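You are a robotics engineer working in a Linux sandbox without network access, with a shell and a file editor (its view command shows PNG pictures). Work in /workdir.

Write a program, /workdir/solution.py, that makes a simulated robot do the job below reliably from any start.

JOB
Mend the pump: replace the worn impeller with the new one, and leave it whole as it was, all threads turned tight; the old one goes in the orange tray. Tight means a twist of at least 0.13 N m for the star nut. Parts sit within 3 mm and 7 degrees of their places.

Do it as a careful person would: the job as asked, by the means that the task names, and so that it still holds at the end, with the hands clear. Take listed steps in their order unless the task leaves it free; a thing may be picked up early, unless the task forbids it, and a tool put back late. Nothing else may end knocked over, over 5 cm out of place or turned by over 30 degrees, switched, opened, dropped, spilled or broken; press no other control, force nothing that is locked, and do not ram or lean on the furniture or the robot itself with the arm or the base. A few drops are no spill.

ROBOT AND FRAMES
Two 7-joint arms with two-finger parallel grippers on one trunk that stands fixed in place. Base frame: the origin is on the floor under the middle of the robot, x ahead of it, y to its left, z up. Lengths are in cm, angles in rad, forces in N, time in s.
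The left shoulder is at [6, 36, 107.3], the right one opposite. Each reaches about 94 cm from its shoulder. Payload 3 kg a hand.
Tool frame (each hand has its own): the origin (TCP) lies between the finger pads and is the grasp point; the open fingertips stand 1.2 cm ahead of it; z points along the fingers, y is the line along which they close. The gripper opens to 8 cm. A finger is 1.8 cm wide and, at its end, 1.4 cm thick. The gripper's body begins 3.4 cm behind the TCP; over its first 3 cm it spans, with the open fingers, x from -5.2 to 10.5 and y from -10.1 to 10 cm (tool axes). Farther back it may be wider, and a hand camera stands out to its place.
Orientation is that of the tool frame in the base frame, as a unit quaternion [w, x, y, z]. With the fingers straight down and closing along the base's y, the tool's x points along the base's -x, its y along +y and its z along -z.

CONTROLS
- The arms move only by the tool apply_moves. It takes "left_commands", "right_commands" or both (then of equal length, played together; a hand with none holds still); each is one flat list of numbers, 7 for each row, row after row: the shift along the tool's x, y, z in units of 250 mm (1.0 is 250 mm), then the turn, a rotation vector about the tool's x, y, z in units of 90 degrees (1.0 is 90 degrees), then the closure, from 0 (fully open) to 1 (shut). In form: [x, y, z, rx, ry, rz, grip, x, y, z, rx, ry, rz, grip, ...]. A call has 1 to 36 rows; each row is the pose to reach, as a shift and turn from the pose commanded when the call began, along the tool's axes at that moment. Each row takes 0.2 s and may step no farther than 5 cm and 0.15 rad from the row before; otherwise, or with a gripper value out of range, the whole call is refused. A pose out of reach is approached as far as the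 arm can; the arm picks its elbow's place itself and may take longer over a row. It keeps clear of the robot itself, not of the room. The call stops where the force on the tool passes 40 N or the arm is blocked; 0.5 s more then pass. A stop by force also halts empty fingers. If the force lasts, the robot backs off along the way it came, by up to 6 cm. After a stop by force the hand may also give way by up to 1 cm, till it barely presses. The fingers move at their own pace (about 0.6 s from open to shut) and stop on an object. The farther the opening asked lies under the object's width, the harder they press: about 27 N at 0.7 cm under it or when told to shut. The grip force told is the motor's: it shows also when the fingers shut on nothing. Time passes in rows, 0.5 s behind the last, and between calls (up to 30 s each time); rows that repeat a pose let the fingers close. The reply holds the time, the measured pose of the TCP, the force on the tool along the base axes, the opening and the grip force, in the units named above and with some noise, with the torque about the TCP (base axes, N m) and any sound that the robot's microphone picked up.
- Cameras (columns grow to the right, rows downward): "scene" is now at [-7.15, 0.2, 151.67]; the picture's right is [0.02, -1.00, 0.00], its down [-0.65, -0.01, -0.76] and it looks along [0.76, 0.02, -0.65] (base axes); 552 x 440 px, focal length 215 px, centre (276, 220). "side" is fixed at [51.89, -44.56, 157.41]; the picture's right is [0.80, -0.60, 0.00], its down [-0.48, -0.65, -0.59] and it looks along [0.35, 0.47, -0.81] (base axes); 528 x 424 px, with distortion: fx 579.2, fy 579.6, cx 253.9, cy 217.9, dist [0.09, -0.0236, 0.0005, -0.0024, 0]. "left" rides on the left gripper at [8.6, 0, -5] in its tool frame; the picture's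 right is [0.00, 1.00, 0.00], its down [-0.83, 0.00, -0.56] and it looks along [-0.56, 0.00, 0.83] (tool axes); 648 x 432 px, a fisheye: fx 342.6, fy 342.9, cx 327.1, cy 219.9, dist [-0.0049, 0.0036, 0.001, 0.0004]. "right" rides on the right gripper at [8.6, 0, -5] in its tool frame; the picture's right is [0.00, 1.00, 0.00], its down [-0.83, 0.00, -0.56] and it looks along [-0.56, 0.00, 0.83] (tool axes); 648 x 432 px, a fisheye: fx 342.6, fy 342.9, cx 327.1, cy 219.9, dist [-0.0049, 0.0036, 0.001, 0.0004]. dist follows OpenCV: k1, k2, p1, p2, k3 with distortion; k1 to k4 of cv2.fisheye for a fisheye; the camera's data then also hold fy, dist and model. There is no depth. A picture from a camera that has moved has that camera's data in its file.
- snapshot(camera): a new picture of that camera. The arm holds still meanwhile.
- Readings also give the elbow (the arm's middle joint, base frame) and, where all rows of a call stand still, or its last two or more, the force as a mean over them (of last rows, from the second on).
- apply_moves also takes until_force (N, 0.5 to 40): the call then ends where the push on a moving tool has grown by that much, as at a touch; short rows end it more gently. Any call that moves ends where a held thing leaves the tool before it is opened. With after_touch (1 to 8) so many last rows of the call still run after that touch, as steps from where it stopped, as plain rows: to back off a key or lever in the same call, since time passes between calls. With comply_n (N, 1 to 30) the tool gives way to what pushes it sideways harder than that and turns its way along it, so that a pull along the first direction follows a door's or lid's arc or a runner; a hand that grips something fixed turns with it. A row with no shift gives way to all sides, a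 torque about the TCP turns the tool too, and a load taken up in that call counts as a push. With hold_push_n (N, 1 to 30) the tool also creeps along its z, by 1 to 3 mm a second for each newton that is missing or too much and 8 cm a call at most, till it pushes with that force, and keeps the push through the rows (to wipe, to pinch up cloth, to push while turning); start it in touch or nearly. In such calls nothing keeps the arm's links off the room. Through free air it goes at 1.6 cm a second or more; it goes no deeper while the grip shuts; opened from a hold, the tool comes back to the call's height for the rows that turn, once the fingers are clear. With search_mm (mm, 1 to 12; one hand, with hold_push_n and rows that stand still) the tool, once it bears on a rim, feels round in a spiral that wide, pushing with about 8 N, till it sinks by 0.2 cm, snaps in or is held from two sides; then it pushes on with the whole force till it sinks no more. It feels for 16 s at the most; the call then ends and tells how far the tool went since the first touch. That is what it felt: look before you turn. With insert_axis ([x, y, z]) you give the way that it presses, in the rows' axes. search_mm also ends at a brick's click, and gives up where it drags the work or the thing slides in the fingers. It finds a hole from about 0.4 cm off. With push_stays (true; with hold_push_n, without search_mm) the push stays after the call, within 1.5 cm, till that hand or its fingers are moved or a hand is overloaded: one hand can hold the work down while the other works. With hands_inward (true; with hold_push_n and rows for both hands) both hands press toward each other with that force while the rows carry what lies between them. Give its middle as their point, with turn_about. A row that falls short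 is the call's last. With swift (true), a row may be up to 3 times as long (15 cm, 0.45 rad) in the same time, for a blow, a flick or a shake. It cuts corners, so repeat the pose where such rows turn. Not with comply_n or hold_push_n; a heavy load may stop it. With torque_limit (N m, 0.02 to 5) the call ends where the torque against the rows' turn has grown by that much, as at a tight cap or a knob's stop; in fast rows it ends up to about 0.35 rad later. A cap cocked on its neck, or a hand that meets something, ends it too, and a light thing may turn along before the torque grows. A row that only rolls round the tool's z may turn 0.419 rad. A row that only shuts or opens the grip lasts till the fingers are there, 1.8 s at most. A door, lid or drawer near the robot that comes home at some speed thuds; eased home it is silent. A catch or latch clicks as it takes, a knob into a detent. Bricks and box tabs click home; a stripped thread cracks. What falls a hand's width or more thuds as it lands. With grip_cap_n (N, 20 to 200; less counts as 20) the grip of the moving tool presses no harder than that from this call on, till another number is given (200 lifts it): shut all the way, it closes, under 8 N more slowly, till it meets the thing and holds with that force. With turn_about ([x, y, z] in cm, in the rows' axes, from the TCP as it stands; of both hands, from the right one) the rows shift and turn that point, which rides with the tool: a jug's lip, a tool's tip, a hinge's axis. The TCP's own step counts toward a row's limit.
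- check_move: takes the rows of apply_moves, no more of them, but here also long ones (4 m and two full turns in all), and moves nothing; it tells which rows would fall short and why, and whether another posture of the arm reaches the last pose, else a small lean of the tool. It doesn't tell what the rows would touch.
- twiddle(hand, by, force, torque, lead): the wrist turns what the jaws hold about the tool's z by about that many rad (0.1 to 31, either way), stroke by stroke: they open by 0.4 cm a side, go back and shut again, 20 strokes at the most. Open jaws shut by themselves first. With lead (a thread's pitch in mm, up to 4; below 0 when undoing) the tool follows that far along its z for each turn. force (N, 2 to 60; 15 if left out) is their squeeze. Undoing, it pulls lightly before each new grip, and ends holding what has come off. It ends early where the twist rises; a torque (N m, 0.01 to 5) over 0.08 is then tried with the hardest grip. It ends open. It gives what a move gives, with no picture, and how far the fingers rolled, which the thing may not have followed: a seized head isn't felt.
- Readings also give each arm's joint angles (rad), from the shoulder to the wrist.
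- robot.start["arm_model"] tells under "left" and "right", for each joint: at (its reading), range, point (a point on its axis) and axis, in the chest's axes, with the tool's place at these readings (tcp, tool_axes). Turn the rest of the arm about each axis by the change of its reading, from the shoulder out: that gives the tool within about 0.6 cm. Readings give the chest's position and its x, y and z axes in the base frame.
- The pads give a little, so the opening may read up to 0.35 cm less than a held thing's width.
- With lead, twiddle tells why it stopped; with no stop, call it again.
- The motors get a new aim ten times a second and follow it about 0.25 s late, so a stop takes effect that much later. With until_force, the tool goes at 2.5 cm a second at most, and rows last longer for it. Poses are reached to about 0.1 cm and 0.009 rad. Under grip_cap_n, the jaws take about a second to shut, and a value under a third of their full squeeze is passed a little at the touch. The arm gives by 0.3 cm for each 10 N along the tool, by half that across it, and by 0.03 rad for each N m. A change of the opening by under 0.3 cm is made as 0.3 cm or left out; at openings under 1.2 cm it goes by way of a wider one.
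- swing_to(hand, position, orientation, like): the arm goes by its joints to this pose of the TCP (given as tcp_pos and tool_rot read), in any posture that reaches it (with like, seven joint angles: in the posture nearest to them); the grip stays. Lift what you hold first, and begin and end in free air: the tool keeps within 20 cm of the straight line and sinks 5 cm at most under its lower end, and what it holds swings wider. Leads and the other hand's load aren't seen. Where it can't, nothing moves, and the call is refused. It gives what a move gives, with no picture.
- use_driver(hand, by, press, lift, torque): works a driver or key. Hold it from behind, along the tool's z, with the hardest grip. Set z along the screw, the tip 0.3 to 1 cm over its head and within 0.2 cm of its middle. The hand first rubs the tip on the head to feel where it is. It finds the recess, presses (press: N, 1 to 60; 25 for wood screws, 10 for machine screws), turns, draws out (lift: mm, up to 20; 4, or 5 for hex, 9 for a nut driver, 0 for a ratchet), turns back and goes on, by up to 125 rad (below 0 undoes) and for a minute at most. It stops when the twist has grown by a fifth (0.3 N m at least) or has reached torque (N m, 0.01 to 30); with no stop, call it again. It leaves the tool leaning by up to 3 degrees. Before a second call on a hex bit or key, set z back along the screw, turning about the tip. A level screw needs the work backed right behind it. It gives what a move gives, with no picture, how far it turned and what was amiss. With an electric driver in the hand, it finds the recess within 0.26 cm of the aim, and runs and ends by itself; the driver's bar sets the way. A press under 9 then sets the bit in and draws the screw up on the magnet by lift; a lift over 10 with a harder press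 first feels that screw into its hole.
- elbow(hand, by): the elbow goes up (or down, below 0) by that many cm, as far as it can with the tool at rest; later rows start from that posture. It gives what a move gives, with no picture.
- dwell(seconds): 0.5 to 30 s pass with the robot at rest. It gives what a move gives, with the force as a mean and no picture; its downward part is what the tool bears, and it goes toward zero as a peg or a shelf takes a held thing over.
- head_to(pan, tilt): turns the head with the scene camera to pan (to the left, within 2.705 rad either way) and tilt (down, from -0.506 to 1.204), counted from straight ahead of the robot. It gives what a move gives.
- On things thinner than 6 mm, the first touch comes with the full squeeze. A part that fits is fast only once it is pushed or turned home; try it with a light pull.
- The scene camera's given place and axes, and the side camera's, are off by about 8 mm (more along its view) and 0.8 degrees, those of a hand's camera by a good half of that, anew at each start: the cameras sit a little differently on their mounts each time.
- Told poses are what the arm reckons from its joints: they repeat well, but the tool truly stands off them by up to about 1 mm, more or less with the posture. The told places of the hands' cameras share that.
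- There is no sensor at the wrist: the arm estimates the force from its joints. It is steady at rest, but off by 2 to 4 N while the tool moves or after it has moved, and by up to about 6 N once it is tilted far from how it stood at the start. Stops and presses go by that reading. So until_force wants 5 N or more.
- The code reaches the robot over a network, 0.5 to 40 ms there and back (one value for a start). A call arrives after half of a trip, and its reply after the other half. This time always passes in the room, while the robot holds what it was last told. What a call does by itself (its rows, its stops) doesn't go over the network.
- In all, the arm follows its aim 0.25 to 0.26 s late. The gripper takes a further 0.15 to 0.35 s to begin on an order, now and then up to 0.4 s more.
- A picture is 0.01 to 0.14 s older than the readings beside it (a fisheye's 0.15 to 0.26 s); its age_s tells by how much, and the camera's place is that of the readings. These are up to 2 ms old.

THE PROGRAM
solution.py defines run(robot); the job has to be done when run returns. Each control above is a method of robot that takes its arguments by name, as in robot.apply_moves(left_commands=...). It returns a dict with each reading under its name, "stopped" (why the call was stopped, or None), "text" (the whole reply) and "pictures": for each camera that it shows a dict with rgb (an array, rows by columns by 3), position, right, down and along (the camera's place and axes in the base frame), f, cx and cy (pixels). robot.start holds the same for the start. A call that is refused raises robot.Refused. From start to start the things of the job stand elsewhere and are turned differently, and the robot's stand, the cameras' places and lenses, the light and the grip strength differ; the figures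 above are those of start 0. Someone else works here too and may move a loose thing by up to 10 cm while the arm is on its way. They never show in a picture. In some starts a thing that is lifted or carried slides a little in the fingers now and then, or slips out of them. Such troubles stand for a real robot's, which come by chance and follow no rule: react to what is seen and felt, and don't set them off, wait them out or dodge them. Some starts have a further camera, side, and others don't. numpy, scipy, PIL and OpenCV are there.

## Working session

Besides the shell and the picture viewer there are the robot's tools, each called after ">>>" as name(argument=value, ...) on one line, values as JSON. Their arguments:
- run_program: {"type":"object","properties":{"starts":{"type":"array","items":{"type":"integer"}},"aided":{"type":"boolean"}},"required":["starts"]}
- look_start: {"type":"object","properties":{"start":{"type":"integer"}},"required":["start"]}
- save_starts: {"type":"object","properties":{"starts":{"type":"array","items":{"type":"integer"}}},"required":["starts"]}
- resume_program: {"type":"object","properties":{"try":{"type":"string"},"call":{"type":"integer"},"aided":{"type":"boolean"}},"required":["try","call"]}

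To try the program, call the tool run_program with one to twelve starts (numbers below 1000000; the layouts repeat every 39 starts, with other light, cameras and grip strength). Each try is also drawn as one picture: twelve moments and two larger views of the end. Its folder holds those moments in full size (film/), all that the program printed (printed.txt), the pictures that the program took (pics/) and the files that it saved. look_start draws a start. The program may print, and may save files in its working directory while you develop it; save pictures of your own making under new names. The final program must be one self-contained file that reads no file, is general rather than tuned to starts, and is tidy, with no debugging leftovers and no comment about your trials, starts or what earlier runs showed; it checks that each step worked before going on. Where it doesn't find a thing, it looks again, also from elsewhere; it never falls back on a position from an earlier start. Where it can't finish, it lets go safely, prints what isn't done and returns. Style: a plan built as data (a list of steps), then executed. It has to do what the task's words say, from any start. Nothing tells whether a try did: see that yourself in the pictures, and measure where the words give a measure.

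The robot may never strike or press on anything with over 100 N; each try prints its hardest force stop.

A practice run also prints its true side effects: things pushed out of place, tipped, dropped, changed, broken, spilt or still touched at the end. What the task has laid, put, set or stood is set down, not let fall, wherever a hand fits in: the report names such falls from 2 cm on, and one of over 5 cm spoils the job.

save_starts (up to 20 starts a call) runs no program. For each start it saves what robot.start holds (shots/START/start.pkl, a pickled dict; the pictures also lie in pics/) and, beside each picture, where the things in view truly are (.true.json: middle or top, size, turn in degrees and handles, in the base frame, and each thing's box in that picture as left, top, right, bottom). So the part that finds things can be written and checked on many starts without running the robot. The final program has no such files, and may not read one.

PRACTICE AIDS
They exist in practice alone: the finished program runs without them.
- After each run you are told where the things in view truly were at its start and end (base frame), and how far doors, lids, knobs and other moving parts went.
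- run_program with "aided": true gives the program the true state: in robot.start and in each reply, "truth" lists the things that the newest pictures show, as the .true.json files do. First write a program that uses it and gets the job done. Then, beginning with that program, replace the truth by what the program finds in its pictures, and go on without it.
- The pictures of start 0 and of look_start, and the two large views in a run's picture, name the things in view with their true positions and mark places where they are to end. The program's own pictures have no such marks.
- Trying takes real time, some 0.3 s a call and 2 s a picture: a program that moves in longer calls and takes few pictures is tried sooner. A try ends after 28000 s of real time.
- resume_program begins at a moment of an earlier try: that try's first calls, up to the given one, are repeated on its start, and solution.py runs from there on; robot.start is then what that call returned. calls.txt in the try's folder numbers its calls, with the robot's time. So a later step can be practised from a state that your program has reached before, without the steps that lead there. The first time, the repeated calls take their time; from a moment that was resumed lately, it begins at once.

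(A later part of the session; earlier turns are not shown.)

>>> run_program(starts=[1,0,3,25], aided=true)

```text
start 1: the program ran to its end; ended at 1175 s after 507 calls; force stops 0; side effects: none; picture: runs/016_start1/film.png
truly, at the start (base frame, cm): new impeller middle [67.6, -1.9, 76.1], turned 120.0 degrees; pump housing middle [76.5, 16.0, 82.0], turned -90.0 degrees; impeller keeper middle [77.0, 16.0, 82.4], turned -90.0 degrees; star nut middle [81.2, 16.0, 83.1], turned -90.0 degrees; star nut middle [74.6, 19.4, 83.1], turned -90.0 degrees; star nut middle [74.6, 12.5, 83.1], turned -90.0 degrees; pump scrap top [83.2, 3.1, 75.5], turned -97.0 degrees; drain pump motor middle [77.1, 16.0, 79.2], turned -90.0 degrees
truly, at the end (base frame, cm): new impeller middle [77.0, 16.0, 80.7], turned 145.0 degrees; pump housing middle [76.5, 16.0, 82.0], turned -91.0 degrees; impeller keeper middle [77.0, 16.0, 82.5], turned -89.0 degrees; star nut middle [74.6, 19.4, 83.1], turned -85.0 degrees; star nut middle [81.2, 15.9, 83.1], turned -48.0 degrees; star nut middle [74.5, 12.6, 83.1], turned 46.0 degrees; worn impeller middle [83.3, 2.8, 76.5], turned -59.0 degrees; pump scrap top [83.2, 3.1, 75.5], turned -97.0 degrees
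529 put on the new impeller   trouble: the new impeller has slipped out of the fingers
573 press on the keeper   trouble: the keeper has slipped out of the fingers
903 screw on star nut 3   trouble: the left hand fell short
end t=1175 real=2540 cpu=96

start 0: the program ran to its end; ended at 803 s after 337 calls; force stops 0; side effects: none; picture: runs/016_start0/film.png
truly, at the start (base frame, cm): new impeller middle [79.4, 12.8, 76.1], turned -102.0 degrees; pump housing middle [76.5, 1.0, 82.0], turned -90.0 degrees; impeller keeper middle [77.0, 1.0, 82.4], turned -90.0 degrees; star nut middle [81.2, 1.0, 83.1], turned -90.0 degrees; star nut middle [74.6, 4.4, 83.1], turned -90.0 degrees; star nut middle [74.6, -2.5, 83.1], turned -90.0 degrees; pump scrap top [81.5, -18.5, 75.5], turned -90.0 degrees; drain pump motor middle [77.1, 1.0, 79.2], turned -90.0 degrees; orange tray middle [81.5, -18.5, 76.3], turned -90.0 degrees; pump job board middle [74.5, 1.0, 75.5], turned -90.0 degrees
truly, at the end (base frame, cm): new impeller middle [78.3, 20.1, 76.1], turned -94.0 degrees; pump housing middle [68.9, 24.4, 77.4], turned -90.0 degrees; impeller keeper middle [71.0, 15.4, 75.8], turned -101.0 degrees; star nut middle [81.5, 14.0, 75.8], turned 172.0 degrees; star nut middle [69.5, 10.9, 75.8], turned -33.0 degrees; star nut middle [75.4, 12.5, 75.8], turned 25.0 degrees; worn impeller middle [66.7, -10.1, 76.1], turned -21.0 degrees; pump scrap top [81.5, -18.5, 75.5], turned -90.0 degrees
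180 take off star nut 2   trouble: the star nut is not where it was
568 put the worn impeller in the tray   trouble: the orange tray is not where it was
619 put the worn impeller in the tray   trouble: the orange tray is not where it was
670 put the worn impeller in the tray   trouble: the orange tray is not where it was
719 put the worn impeller in the tray   trouble: the orange tray is not where it was
769 put the worn impeller in the tray   trouble: the orange tray is not where it was
795 put the worn impeller in the tray Not done: put the worn impeller in the tray; put on the new impeller; press on the keeper; put on the housing; screw on star nut 1; screw on star nut 2; screw on star nut 3; tighten star nut 1; tighten star nut 2; tighten star nut 3; check the work
end t=803 real=1524 cpu=83

start 3: the program ran to its end; ended at 546 s after 193 calls; force stops 0; side effects: none; picture: runs/016_start3/film.png
truly, at the start (base frame, cm): new impeller middle [68.7, 10.6, 76.1], turned -138.0 degrees; pump housing middle [81.5, 11.0, 82.0], turned -90.0 degrees; impeller keeper middle [82.0, 11.0, 82.4], turned -90.0 degrees; star nut middle [86.2, 11.0, 83.1], turned -90.0 degrees; star nut middle [79.6, 14.4, 83.1], turned -90.0 degrees; star nut middle [79.6, 7.5, 83.1], turned -90.0 degrees; pump scrap top [85.8, -1.5, 75.5], turned -67.0 degrees
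truly, at the end (base frame, cm): new impeller middle [68.7, 10.6, 76.1], turned -138.0 degrees; pump housing middle [81.6, 11.0, 82.0], turned -89.0 degrees; impeller keeper middle [82.0, 11.0, 82.4], turned -89.0 degrees; star nut middle [86.2, 11.0, 83.6], turned -57.0 degrees; star nut middle [75.3, 21.9, 75.8], turned 4.0 degrees; star nut middle [81.3, 21.9, 75.8], turned 34.0 degrees; pump scrap top [85.8, -1.5, 75.5], turned -67.0 degrees
430 take off star nut 3   trouble: the star nut is not where it was
487 take off star nut 3   trouble: the star nut is not where it was
500 take off star nut 3   trouble: the star nut is not where it was
515 take off star nut 3   trouble: the star nut is not where it was
529 take off star nut 3   trouble: the star nut is not where it was
538 take off star nut 3 Not done: take off star nut 3; take off the housing; pull off the keeper; put the worn impeller in the tray; put on the new impeller; press on the keeper; put on the housing; screw on star nut 1; screw on star nut 2; screw on star nut 3; tighten star nut 1; tighten star nut 2; tighten star nut 3; check the work
end t=546 real=1148 cpu=40

start 25: the program ran to its end; ended at 807 s after 341 calls; force stops 0; side effects: none; picture: runs/016_start25/film.png
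truly, at the start (base frame, cm): new impeller middle [69.8, -6.1, 76.1], turned 142.0 degrees; pump housing middle [81.5, 11.0, 82.0], turned -90.0 degrees; star nut middle [86.2, 11.0, 83.1], turned -90.0 degrees; star nut middle [79.6, 14.4, 83.1], turned -90.0 degrees; star nut middle [79.6, 7.5, 83.1], turned -90.0 degrees; pump scrap top [86.5, -8.5, 75.5], turned -90.0 degrees; drain pump motor middle [82.1, 11.0, 79.2], turned -90.0 degrees; pump job board middle [79.5, 11.0, 75.5], turned -90.0 degrees; orange tray middle [86.5, -8.5, 76.3], turned -90.0 degrees
truly, at the end (base frame, cm): new impeller middle [69.8, -6.1, 76.1], turned 142.0 degrees; pump housing middle [77.2, 28.6, 77.4], turned -90.0 degrees; impeller keeper middle [81.7, 18.1, 75.8], turned -152.0 degrees; star nut middle [73.2, 21.1, 75.8], turned -75.0 degrees; star nut middle [81.8, 22.6, 75.8], turned -43.0 degrees; star nut middle [77.3, 21.0, 75.8], turned 42.0 degrees; worn impeller middle [70.1, 1.5, 76.1], turned -118.0 degrees; pump scrap top [86.4, -8.5, 75.5], turned -90.0 degrees
449 take off star nut 3   trouble: the star nut is not where it was
513 pull off the keeper   trouble: things keep changing
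530 pull off the keeper   trouble: things keep changing
537 put the worn impeller in the tray   trouble: the keeper has slipped out of the fingers
614 put the worn impeller in the tray   trouble: the orange tray is not where it was
668 put the worn impeller in the tray   trouble: the orange tray is not where it was
721 put the worn impeller in the tray   trouble: the orange tray is not where it was
773 put the worn impeller in the tray   trouble: the orange tray is not where it was
800 put the worn impeller in the tray Not done: put the worn impeller in the tray; put on the new impeller; press on the keeper; put on the housing; screw on star nut 1; screw on star nut 2; screw on star nut 3; tighten star nut 1; tighten star nut 2; tighten star nut 3; check the work
end t=808 real=1606 cpu=101
```

```bash
cd /workdir && ls runs/016_start1 && sed -n 1,200p runs/016_start1/debug.txt | cut -c1-170
```

```text
calls.txt
debug.txt
film
film.png
log.pkl
pics
printed.txt
solution.py
    0.0 ## find the job board
    2.5   1 r n9 [44.99, -37.99, 105.29] yaw -0 lean 0 gap 8.01 F [-0.9, -0.8, 1.4]  
    2.5 ## find the pump
    5.1   2 l n10 [72.16, 16.12, 106.04] yaw -0 lean 0 gap 8.01 F [-1.4, 0.6, -0.1]  
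    5.1 pic 3
    5.1     fit find_pump [0.11, 0.026, -0.0, -0.006] [0.82]
    5.1     fit find_pump [0.105, 0.028, 0.0, -0.087] [0.64]
    5.1     fit find_pump [0.107, 0.021, 0.0, 0.079] [0.64]
    5.1     things oran(84,3) new (68,-2)
    5.1 ## feel the board's height
   10.5   4 l n11 [75.14, 27.05, 82.41] yaw -50 lean 0 gap 0.0 F [-2.8, 1.2, 1.2]  
   11.3   5 l n1 [75.14, 27.06, 82.42] yaw -50 lean 0 gap 0.0 F [-2.8, 1.2, 1.2]  
   11.3 pic 6
   12.8   7 l n3 [75.24, 27.02, 82.44] yaw -50 lean 0 gap 0.0 F [-2.5, 1.5, 1.8]  
   17.0   8 l n20 [75.17, 27.03, 76.35] yaw -50 lean 0 gap 0.0 F [-1.2, -0.1, 1.8] {'until_force': 6} stopped in row 18 (left hand): the force on the tool changed by as m
   18.1   9 l n3 [75.17, 27.02, 76.93] yaw -50 lean 0 gap 0.0 F [-1.5, 0.6, 0.2]  
   20.7   10 l n14 [75.19, 27.04, 76.34] yaw -50 lean 0 gap 0.0 F [-0.4, 0.8, 0.6] {'until_force': 6} stopped in row 10 (left hand): the force on the tool changed by as m
   20.7 ## find the loose things
   22.0   11 l n4 [75.12, 27.05, 82.14] yaw -50 lean 0 gap 0.0 F [-0.7, 0.3, 2.0]  
   26.4   12 l n19 [76.75, 18.24, 89.0] yaw -166 lean 0 gap 7.99 F [-1.1, 1.7, 1.7]  
   27.1   13 l n1 [76.76, 18.24, 89.01] yaw -166 lean 0 gap 7.99 F [-1.2, 1.8, 1.7]  
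   27.1 pic 14
   31.4   15 l n18 [80.52, 17.15, 89.05] yaw -66 lean 0 gap 7.99 F [-2.7, -0.8, 0.5]  
   31.4 pic 16
   35.7   17 l n18 [78.84, 13.7, 89.01] yaw 34 lean 0 gap 7.99 F [0.8, 2.0, 1.2]  
   35.7 pic 18
   38.4   19 l n10 [72.33, 16.08, 106.04] yaw 0 lean 0 gap 7.99 F [-2.2, 0.1, 0.3]  
   38.4 pic 20
   38.4     fit calibrate [0.406, -0.179, -0.313, 0.003, -0.005, -0.007, -0.415, 0.206, 0.004] [0.76, 0.72, 0.76, 0.85]
   38.4     fit calibrate [0.002, 0.001, -0.001, 0.0, -0.0, -0.001, 0.001, -0.002, 0.001] [0.76, 0.72, 0.76, 0.85]
   45.4   21 l n5 [72.44, 16.09, 106.01] yaw -0 lean 0 gap 7.99 F [-2.5, 0.2, 0.5]  
   45.4 pic 22
   45.4 ## take off star nut 1
   50.2   23 l n20 [74.18, 13.0, 90.31] yaw -146 lean 0 gap 2.95 F [-1.9, -0.3, -0.8]  
   51.9   24 l n6 [74.62, 12.63, 88.08] yaw -167 lean 0 gap 2.95 F [-3.7, 1.4, -0.3]  
   52.6   25 l n1 [74.62, 12.63, 88.09] yaw -167 lean 0 gap 2.95 F [-3.7, 1.3, -0.2]  
   52.6 pic 26
   52.6     things oran(83,3) new (68,-2)
   52.6     fit refit_pump [-0.011, -0.025, -0.0, -0.001] [0.79]
   52.6     fit in_its_slot [0.004, -0.009, -0.038, -0.0] [0.65]
   54.9   27 l n3 [74.46, 12.45, 88.09] yaw -168 lean 0 gap 2.95 F [-2.2, 2.1, 0.7]  
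   55.9   28 l n1 [74.46, 12.45, 88.08] yaw -168 lean 0 gap 2.44 F [-2.2, 2.2, 0.7]  
   57.1   29 l n3 [74.47, 12.53, 86.5] yaw -169 lean 0 gap 2.44 F [-3.9, 1.9, 0.9]  
   59.0   30 l n7 [74.56, 12.49, 84.06] yaw -168 lean 0 gap 2.44 F [-1.3, 0.6, 1.4] {'until_force': 8} 
   60.2   31 l n3 [74.55, 12.55, 83.98] yaw -168 lean 0 gap 2.44 F [-1.4, 0.1, 1.4]  
   68.7   32 l n30 [74.54, 12.53, 83.96] yaw -168 lean 0 gap 2.4 F [0.2, 0.4, 1.4] {'swift': True} 
   69.8   33 l n3 [74.52, 12.56, 84.07] yaw -168 lean 0 gap 2.4 F [-0.4, 1.1, 0.7]  
   78.4   34 l n30 [74.46, 12.47, 84.03] yaw -168 lean 0 gap 2.42 F [-2.2, 0.0, 2.5] {'swift': True} 
   79.5   35 l n3 [74.47, 12.56, 84.09] yaw -167 lean 0 gap 2.42 F [-2.0, -0.4, 2.6]  
   88.3   36 l n30 [74.55, 12.54, 84.18] yaw -168 lean 0 gap 2.42 F [-1.3, 1.0, 0.2] {'swift': True} 
   89.4   37 l n3 [74.52, 12.57, 83.98] yaw -167 lean 0 gap 2.42 F [-2.4, 1.1, 0.4]  
   98.6   38 l n30 [74.44, 12.53, 83.97] yaw -168 lean 0 gap 2.42 F [-1.4, 1.6, -0.9] {'swift': True} 
   99.7   39 l n3 [74.54, 12.53, 83.99] yaw -167 lean 0 gap 2.42 F [-0.7, 2.0, -0.5]  
  108.2   40 l n30 [74.49, 12.53, 83.99] yaw -168 lean 0 gap 2.42 F [-2.0, 0.7, -1.3] {'swift': True} 
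  109.4   41 l n3 [74.62, 12.51, 84.07] yaw -167 lean 0 gap 2.42 F [-2.0, 0.2, 0.0]  
  118.5   42 l n30 [74.6, 12.49, 84.14] yaw -168 lean 0 gap 2.42 F [-1.2, 0.9, -0.8] {'swift': True} 
  119.7   43 l n3 [74.46, 12.51, 83.97] yaw -168 lean 0 gap 2.42 F [-0.8, 1.4, 0.0]  
  128.4   44 l n30 [74.5, 12.48, 83.99] yaw -168 lean 0 gap 2.42 F [-2.0, 0.7, 0.7] {'swift': True} 
  129.6   45 l n3 [74.48, 12.57, 84.07] yaw -168 lean 0 gap 2.42 F [-3.0, 0.0, 0.1]  
  138.7   46 l n30 [74.43, 12.53, 84.03] yaw -168 lean 0 gap 2.42 F [1.3, -1.8, -0.9] {'swift': True} 
  139.9   47 l n3 [74.55, 12.55, 84.06] yaw -168 lean 0 gap 2.42 F [0.0, -0.2, -0.2]  
  148.0   48 l n30 [74.52, 12.56, 84.05] yaw -168 lean 0 gap 2.42 F [-1.3, 0.4, 3.0] {'swift': True} 
  149.8   49 l n3 [74.58, 12.51, 87.14] yaw -167 lean 0 gap 2.42 F [-1.5, 0.8, 1.0]  
  153.0   50 l n13 [74.5, 12.51, 88.4] yaw -100 lean 0 gap 2.9 F [-0.6, 0.3, 0.4]  
  153.7   51 l n1 [74.5, 12.51, 88.4] yaw -100 lean 0 gap 2.9 F [-0.6, 0.2, 0.4]  
  153.7 pic 52
  153.7     fit refit_pump [-0.037, 0.03, 0.0, 0.0] [0.75]
  153.7     fit in_its_slot [0.012, 0.0, -0.076, -0.0] [0.58]
  156.8   53 l n3 [74.51, 12.54, 88.31] yaw -100 lean 0 gap 2.9 F [-1.0, 0.4, 0.3]  
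  158.9   54 l n8 [74.43, 12.52, 84.26] yaw -100 lean 0 gap 2.9 F [-2.3, -0.5, -0.6] {'until_force': 8} 
  160.1   55 l n3 [74.42, 12.56, 84.36] yaw -100 lean 0 gap 2.9 F [-2.5, -1.3, -0.9]  
  161.2   56 l n1 [74.53, 12.55, 84.37] yaw -100 lean 0 gap 2.0 F [-3.0, -1.5, -1.0]  
  163.0   57 l n6 [74.51, 12.54, 86.01] yaw -100 lean 0 gap 2.0 F [-3.8, -2.0, -1.9] {'until_force': 14} 
  164.1   58 l n3 [74.51, 12.54, 86.0] yaw -100 lean 0 gap 2.0 F [-3.9, -2.1, -1.8]  
  168.1   59 l n15 [75.08, 27.07, 79.59] yaw -50 lean 0 gap 2.0 F [-0.8, 1.0, 0.6]  
  168.1 pic 60
  168.1     fit measure_load [-0.046, -0.013, -0.004, -0.0, -0.0, 0.0] [0.7]
  169.8   61 l n3 [75.16, 27.08, 79.7] yaw -50 lean 0 gap 2.0 F [-1.1, 0.9, 0.6]  
  171.6   62 l n6 [75.18, 27.08, 77.1] yaw -50 lean 0 gap 2.0 F [-2.5, 1.9, 0.0] {'until_force': 6} 
  173.7   63 l n10 [75.15, 27.11, 76.58] yaw -50 lean 0 gap 2.0 F [-2.3, 1.7, -0.3] {'until_force': 6} stopped in row 8 (left hand): the force on the tool changed by as m
  175.1   64 l n1 [75.15, 27.12, 76.58] yaw -50 lean 0 gap 2.9 F [-2.2, 1.7, -0.3]  
  176.4   65 l n4 [75.11, 27.11, 80.57] yaw -50 lean 0 gap 2.9 F [-1.4, 1.3, 0.0]  
  176.4 pic 66
  176.4     things oran(83,3) new (68,-2) star(75,27)
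  176.4     fit locate [-0.088, 0.068, 0.0, -0.0] [0.67]
  176.4 ## take off star nut 2
  179.5   67 l n11 [74.52, 19.42, 88.06] yaw -96 lean 0 gap 2.9 F [-1.2, 1.0, -0.9]  
  179.5 pic 68
  179.5     fit refit_pump [0.002, 0.0, 0.0, 0.001] [0.74]
  179.5     fit in_its_slot [0.004, 0.001, -0.519, 0.0] [0.66]
  181.9   69 l n3 [74.52, 19.42, 88.06] yaw -96 lean 0 gap 2.9 F [-1.2, 0.9, -0.9]  
  182.9   70 l n1 [74.52, 19.42, 88.06] yaw -96 lean 0 gap 2.4 F [-1.2, 0.8, -0.7]  
  184.0   71 l n3 [74.44, 19.37, 86.52] yaw -96 lean 0 gap 2.4 F [-2.5, 0.6, 1.1]  
  186.0   72 l n7 [74.45, 19.47, 84.03] yaw -96 lean 0 gap 2.4 F [-1.4, 2.2, 0.6] {'until_force': 8} 
  187.1   73 l n3 [74.56, 19.39, 84.04] yaw -96 lean 0 gap 2.4 F [-1.7, 2.6, 0.5]  
  195.8   74 l n30 [74.56, 19.46, 84.01] yaw -97 lean 0 gap 2.42 F [-1.9, 2.2, 0.3] {'swift': True} 
  197.0   75 l n3 [74.45, 19.39, 84.05] yaw -95 lean 0 gap 2.42 F [-1.1, 2.0, 0.2]  
  206.1   76 l n30 [74.41, 19.38, 84.11] yaw -96 lean 0 gap 2.4 F [-1.4, 1.5, 0.0] {'swift': True} 
  207.3   77 l n3 [74.5, 19.35, 84.04] yaw -95 lean 0 gap 2.4 F [-1.3, 1.6, 0.7]  
  216.4   78 l n30 [74.51, 19.26, 84.09] yaw -96 lean 0 gap 2.42 F [-2.0, 0.8, -0.3] {'swift': True} 
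  217.6   79 l n3 [74.52, 19.56, 83.97] yaw -95 lean 0 gap 2.42 F [-2.1, 0.7, -0.9]  
  226.3   80 l n30 [74.5, 19.45, 83.99] yaw -96 lean 0 gap 2.42 F [-2.3, 0.1, 0.3] {'swift': True} 
  227.4   81 l n3 [74.51, 19.5, 83.99] yaw -95 lean 0 gap 2.42 F [-2.5, 0.0, -0.6]  
  235.8   82 l n30 [74.49, 19.41, 83.99] yaw -96 lean 0 gap 2.42 F [-0.8, 0.3, 1.4] {'swift': True} 
  236.9   83 l n3 [74.47, 19.51, 84.1] yaw -95 lean 0 gap 2.42 F [-1.0, -0.9, 0.1]  
  245.9   84 l n30 [74.46, 19.46, 84.07] yaw -96 lean 0 gap 2.42 F [-1.6, 1.0, -1.4] {'swift': True} 
  247.0   85 l n3 [74.5, 19.46, 84.06] yaw -96 lean 0 gap 2.42 F [-2.4, 0.3, -0.9]  
  256.0   86 l n30 [74.51, 19.5, 83.98] yaw -96 lean 0 gap 2.42 F [-2.3, 1.3, 0.9] {'swift': True} 
  257.1   87 l n3 [74.51, 19.39, 84.1] yaw -96 lean 0 gap 2.42 F [-1.7, 0.8, -0.5]  
  266.1   88 l n30 [74.5, 19.34, 84.15] yaw -96 lean 0 gap 2.42 F [0.4, 1.0, -0.9] {'swift': True} 
  267.2   89 l n3 [74.46, 19.49, 84.01] yaw -96 lean 0 gap 2.42 F [1.0, 1.3, -1.6]  
  276.3   90 l n30 [74.5, 19.43, 83.99] yaw -96 lean 0 gap 2.42 F [-1.2, 0.5, -1.2] {'swift': True} 
  278.1   91 l n3 [74.48, 19.47, 87.17] yaw -96 lean 0 gap 2.42 F [-2.7, 0.9, -1.0]  
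  281.1   92 l n12 [74.51, 19.43, 88.35] yaw -30 lean 0 gap 2.93 F [-2.5, 1.1, -0.4]  
  281.8   93 l n1 [74.51, 19.43, 88.35] yaw -30 lean 0 gap 2.93 F [-2.5, 1.1, -0.3]  
  281.8 pic 94
  281.8     fit refit_pump [-0.022, 0.068, -0.0, 0.001] [0.78]
  281.8     fit in_its_slot [0.008, 0.012, 0.465, 0.0] [0.64]
  284.8   95 l n3 [74.42, 19.43, 88.36] yaw -30 lean 0 gap 2.93 F [-2.6, 0.9, -0.1]  
  287.1   96 l n9 [74.41, 19.46, 84.31] yaw -30 lean 0 gap 2.93 F [-2.5, 0.2, 2.0] {'until_force': 8} 
  288.3   97 l n3 [74.53, 19.47, 84.42] yaw -30 lean 0 gap 2.93 F [-3.0, -0.1, 0.8]  
  289.4   98 l n1 [74.53, 19.47, 84.41] yaw -30 lean 0 gap 2.0 F [-2.9, -0.1, 0.9]  
  291.1   99 l n6 [74.5, 19.5, 86.09] yaw -30 lean 0 gap 2.0 F [-2.9, 0.1, 0.0] {'until_force': 14} 
  292.3   100 l n3 [74.5, 19.5, 86.08] yaw -30 lean 0 gap 2.0 F [-3.0, 0.1, 0.0]  
  295.2   101 l n10 [69.27, 27.05, 79.63] yaw -10 lean 0 gap 2.0 F [-2.5, 0.3, 2.0]  
  295.2 pic 102
  295.2     fit measure_load [0.017, 0.019, 0.001, -0.0, 0.0, 0.0] [0.67]
  297.0   103 l n3 [69.25, 26.96, 79.64] yaw -10 lean 0 gap 2.0 F [-2.4, 0.9, 1.5]  
  298.5   104 l n5 [69.24, 27.02, 77.16] yaw -10 lean 0 gap 2.0 F [-2.5, -0.5, -0.3] {'until_force': 6} 
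  300.3   105 l n11 [69.23, 27.02, 76.65] yaw -10 lean 0 gap 2.0 F [-3.1, -1.4, 0.1] {'until_force': 6} stopped in row 6 (left hand): the force on the tool changed by as 
  301.4   106 l n1 [69.23, 27.02, 76.65] yaw -10 lean 0 gap 2.9 F [-3.0, -1.4, 0.1]  
  302.8   107 l n4 [69.2, 27.01, 80.63] yaw -10 lean 0 gap 2.9 F [-1.4, -0.4, -0.6]  
  302.8 pic 108
  302.8     things oran(83,3) new (68,-2) star(75,27) star(69,27)
  302.8     fit locate [0.006, -0.034, 0.0, -0.0] [0.65]
  302.8 ## take off star nut 3
  305.9   109 l n10 [81.01, 15.96, 88.04] yaw -36 lean 0 gap 2.9 F [-1.1, -1.2, -0.1]  
  305.9 pic 110
  305.9     fit refit_pump [0.017, 0.008, -0.0, 0.0] [0.84]
  305.9     fit in_its_slot [-0.002, 0.002, -0.5, -0.0] [0.69]
  308.4   111 l n3 [81.12, 16.05, 88.04] yaw -36 lean 0 gap 2.9 F [-0.6, -1.6, -0.1]  
  309.4   112 l n1 [81.12, 16.05, 88.04] yaw -36 lean 0 gap 2.4 F [-0.6, -1.6, 0.0]  
  310.6   113 l n3 [81.07, 16.09, 86.54] yaw -36 lean 0 gap 2.4 F [-0.2, 0.6, -0.4]  
  312.5   114 l n7 [81.05, 16.06, 84.0] yaw -36 lean 0 gap 2.4 F [-2.2, -2.7, 1.0] {'until_force': 8} 
  313.7   115 l n3 [81.16, 16.06, 84.12] yaw -36 lean 0 gap 2.4 F [-1.4, -2.1, -0.8]  
  322.2   116 l n30 [81.12, 16.05, 84.07] yaw -36 lean 1 gap 2.44 F [-2.1, 1.2, -2.1] {'swift': True} 
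  323.4   117 l n3 [81.14, 15.97, 84.11] yaw -36 lean 0 gap 2.44 F [-1.4, 1.1, -2.5]  
  331.9   118 l n30 [81.12, 16.06, 84.07] yaw -36 lean 0 gap 2.44 F [-0.4, 0.2, 0.7] {'swift': True} 
  333.0   119 l n3 [81.1, 15.96, 84.02] yaw -35 lean 0 gap 2.44 F [-1.3, 0.3, 0.4]  
  341.4   120 l n30 [81.04, 16.03, 84.04] yaw -36 lean 0 gap 2.44 F [0.3, 0.0, 0.4] {'swift': True} 
  342.5   121 l n3 [81.16, 16.02, 84.03] yaw -36 lean 0 gap 2.44 F [-0.5, -1.1, 1.0]  
  351.5   122 l n30 [81.13, 16.05, 84.05] yaw -36 lean 0 gap 2.44 F [0.1, 0.1, 0.5] {'swift': True} 
  352.6   123 l n3 [81.13, 16.05, 84.06] yaw -36 lean 0 gap 2.44 F [-0.9, -0.1, 0.7]  
  361.8   124 l n30 [81.15, 16.06, 84.05] yaw -36 lean 0 gap 2.44 F [-0.5, 0.2, 0.3] {'swift': True} 
  362.9   125 l n3 [80.98, 16.08, 83.97] yaw -35 lean 0 gap 2.44 F [-0.1, -0.8, -0.1]  
  371.6   126 l n30 [81.03, 15.97, 84.07] yaw -36 lean 0 gap 2.44 F [-3.1, -0.1, -0.6] {'swift': True} 
  372.8   127 l n3 [81.06, 16.16, 84.02] yaw -36 lean 0 gap 2.44 F [-3.3, -0.2, -0.7]  
  382.3   128 l n30 [81.04, 16.17, 84.03] yaw -36 lean 1 gap 2.42 F [-1.1, -0.2, 0.4] {'swift': True} 
  383.4   129 l n3 [81.1, 15.98, 84.02] yaw -36 lean 0 gap 2.42 F [-0.8, -1.3, 0.8]  
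  392.2   130 l n30 [81.12, 16.07, 84.03] yaw -36 lean 1 gap 2.42 F [-1.9, 0.8, -1.0] {'swift': True} 
  393.3   131 l n3 [81.06, 15.98, 84.01] yaw -35 lean 0 gap 2.42 F [-1.5, 0.9, -1.1]  
  401.7   132 l n30 [81.06, 15.98, 83.97] yaw -36 lean 0 gap 2.42 F [-0.6, 0.7, 1.0] {'swift': True} 
  403.4   133 l n3 [81.07, 16.02, 87.2] yaw -36 lean 0 gap 2.42 F [-2.8, -0.2, 1.0]  
  405.1   134 l n6 [81.08, 16.06, 88.36] yaw -20 lean 0 gap 2.9 F [-1.9, -0.1, -0.6]  
  405.8   135 l n1 [81.08, 16.06, 88.36] yaw -20 lean 0 gap 2.9 F [-1.9, -0.1, -0.6]  
  405.8 pic 136
  405.8     fit refit_pump [0.049, -0.073, -0.0, 0.004] [0.8]
  405.8     fit in_its_slot [0.02, 0.047, -0.052, 0.0] [0.66]
  409.2   137 l n3 [81.1, 15.96, 88.36] yaw -20 lean 0 gap 2.9 F [-1.7, 0.4, -1.3]  
  411.6   138 l n9 [81.16, 15.97, 84.37] yaw -20 lean 0 gap 2.9 F [-1.4, 1.3, 0.8] {'until_force': 8} 
  412.7   139 l n3 [81.16, 15.99, 84.31] yaw -20 lean 0 gap 2.9 F [-1.7, 1.4, 0.2]  
  413.9   140 l n1 [81.15, 16.01, 84.29] yaw -20 lean 0 gap 1.94 F [-1.9, 1.6, 0.1]  
  415.6   141 l n6 [81.16, 16.02, 85.98] yaw -20 lean 0 gap 1.94 F [-0.9, 1.2, -1.6] {'until_force': 14} 
  416.7   142 l n3 [81.16, 16.02, 85.96] yaw -20 lean 0 gap 1.94 F [-0.9, 1.3, -1.5]  
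  420.1   143 l n12 [81.11, 26.96, 79.55] yaw -70 lean 0 gap 1.94 F [-1.8, -0.1, -1.3]  
  420.1 pic 144
  420.1     fit measure_load [-0.02, -0.024, 0.0, -0.0, 0.0, -0.0] [0.6]
  422.1   145 l n3 [81.18, 27.03, 79.55] yaw -70 lean 0 gap 1.94 F [-2.5, -0.3, -0.6]  
  423.8   146 l n6 [81.2, 27.02, 77.01] yaw -70 lean 1 gap 1.94 F [-0.1, 0.1, 0.1] {'until_force': 6} 
  425.6   147 l n10 [81.19, 27.04, 76.52] yaw -70 lean 0 gap 1.94 F [-0.6, 0.5, 0.9] {'until_force': 6} stopped in row 6 (left hand): the force on the tool changed by as 
  426.6   148 l n1 [81.19, 27.04, 76.51] yaw -70 lean 0 gap 2.95 F [-0.6, 0.5, 0.8]  
  427.9   149 l n4 [81.13, 27.0, 80.52] yaw -70 lean 0 gap 2.95 F [0.1, -0.7, 0.2]  
  427.9 pic 150
  427.9     things oran(83,3) new (68,-2) star(75,27) star(69,27) star(81,27)
  427.9     fit locate [-0.008, -0.009, -0.0, 0.0] [0.61]
  427.9 ## take off the housing
  430.3   151 l n4 [81.17, 27.01, 86.14] yaw -70 lean 0 gap 2.95 F [-0.7, -0.9, 0.1]  
  433.4   152 l n13 [76.91, 16.0, 87.85] yaw -0 lean 0 gap 3.85 F [-1.7, 0.6, -1.9]  
  434.1   153 l n1 [76.91, 16.0, 87.86] yaw -0 lean 0 gap 3.85 F [-1.7, 0.5, -1.9]  
  434.1 pic 154
  434.1     fit refit_pump [0.0, 0.022, -0.0, -0.0] [0.75]
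  434.1     fit in_its_slot [0.006, -0.002, -0.015, -0.0] [0.84]
  437.9   155 l n3 [77.01, 16.0, 87.9] yaw -0 lean 0 gap 3.85 F [-2.6, 1.2, -2.8]  
  440.2   156 l n9 [76.97, 16.0, 83.85] yaw -0 lean 0 gap 3.85 F [-3.3, 0.9, 1.4] {'until_force': 8} 
  441.4   157 l n3 [76.88, 16.01, 83.87] yaw -0 lean 0 gap 3.85 F [-3.1, 0.8, 0.9]  
  442.5   158 l n1 [76.88, 16.01, 83.88] yaw 0 lean 0 gap 2.95 F [-3.2, 0.8, 1.0]  
  446.1   159 l n15 [76.87, 15.96, 88.27] yaw -0 lean 0 gap 2.95 F [-1.8, -0.4, -1.3] {'until_force': 14} 
  447.2   160 l n3 [76.87, 15.96, 88.26] yaw -0 lean 0 gap 2.95 F [-1.7, -0.4, -1.4]  
  451.3   161 l n16 [75.09, 34.58, 82.34] yaw -0 lean 0 gap 2.95 F [-0.3, 1.8, -0.9]  
  451.3 pic 162
```

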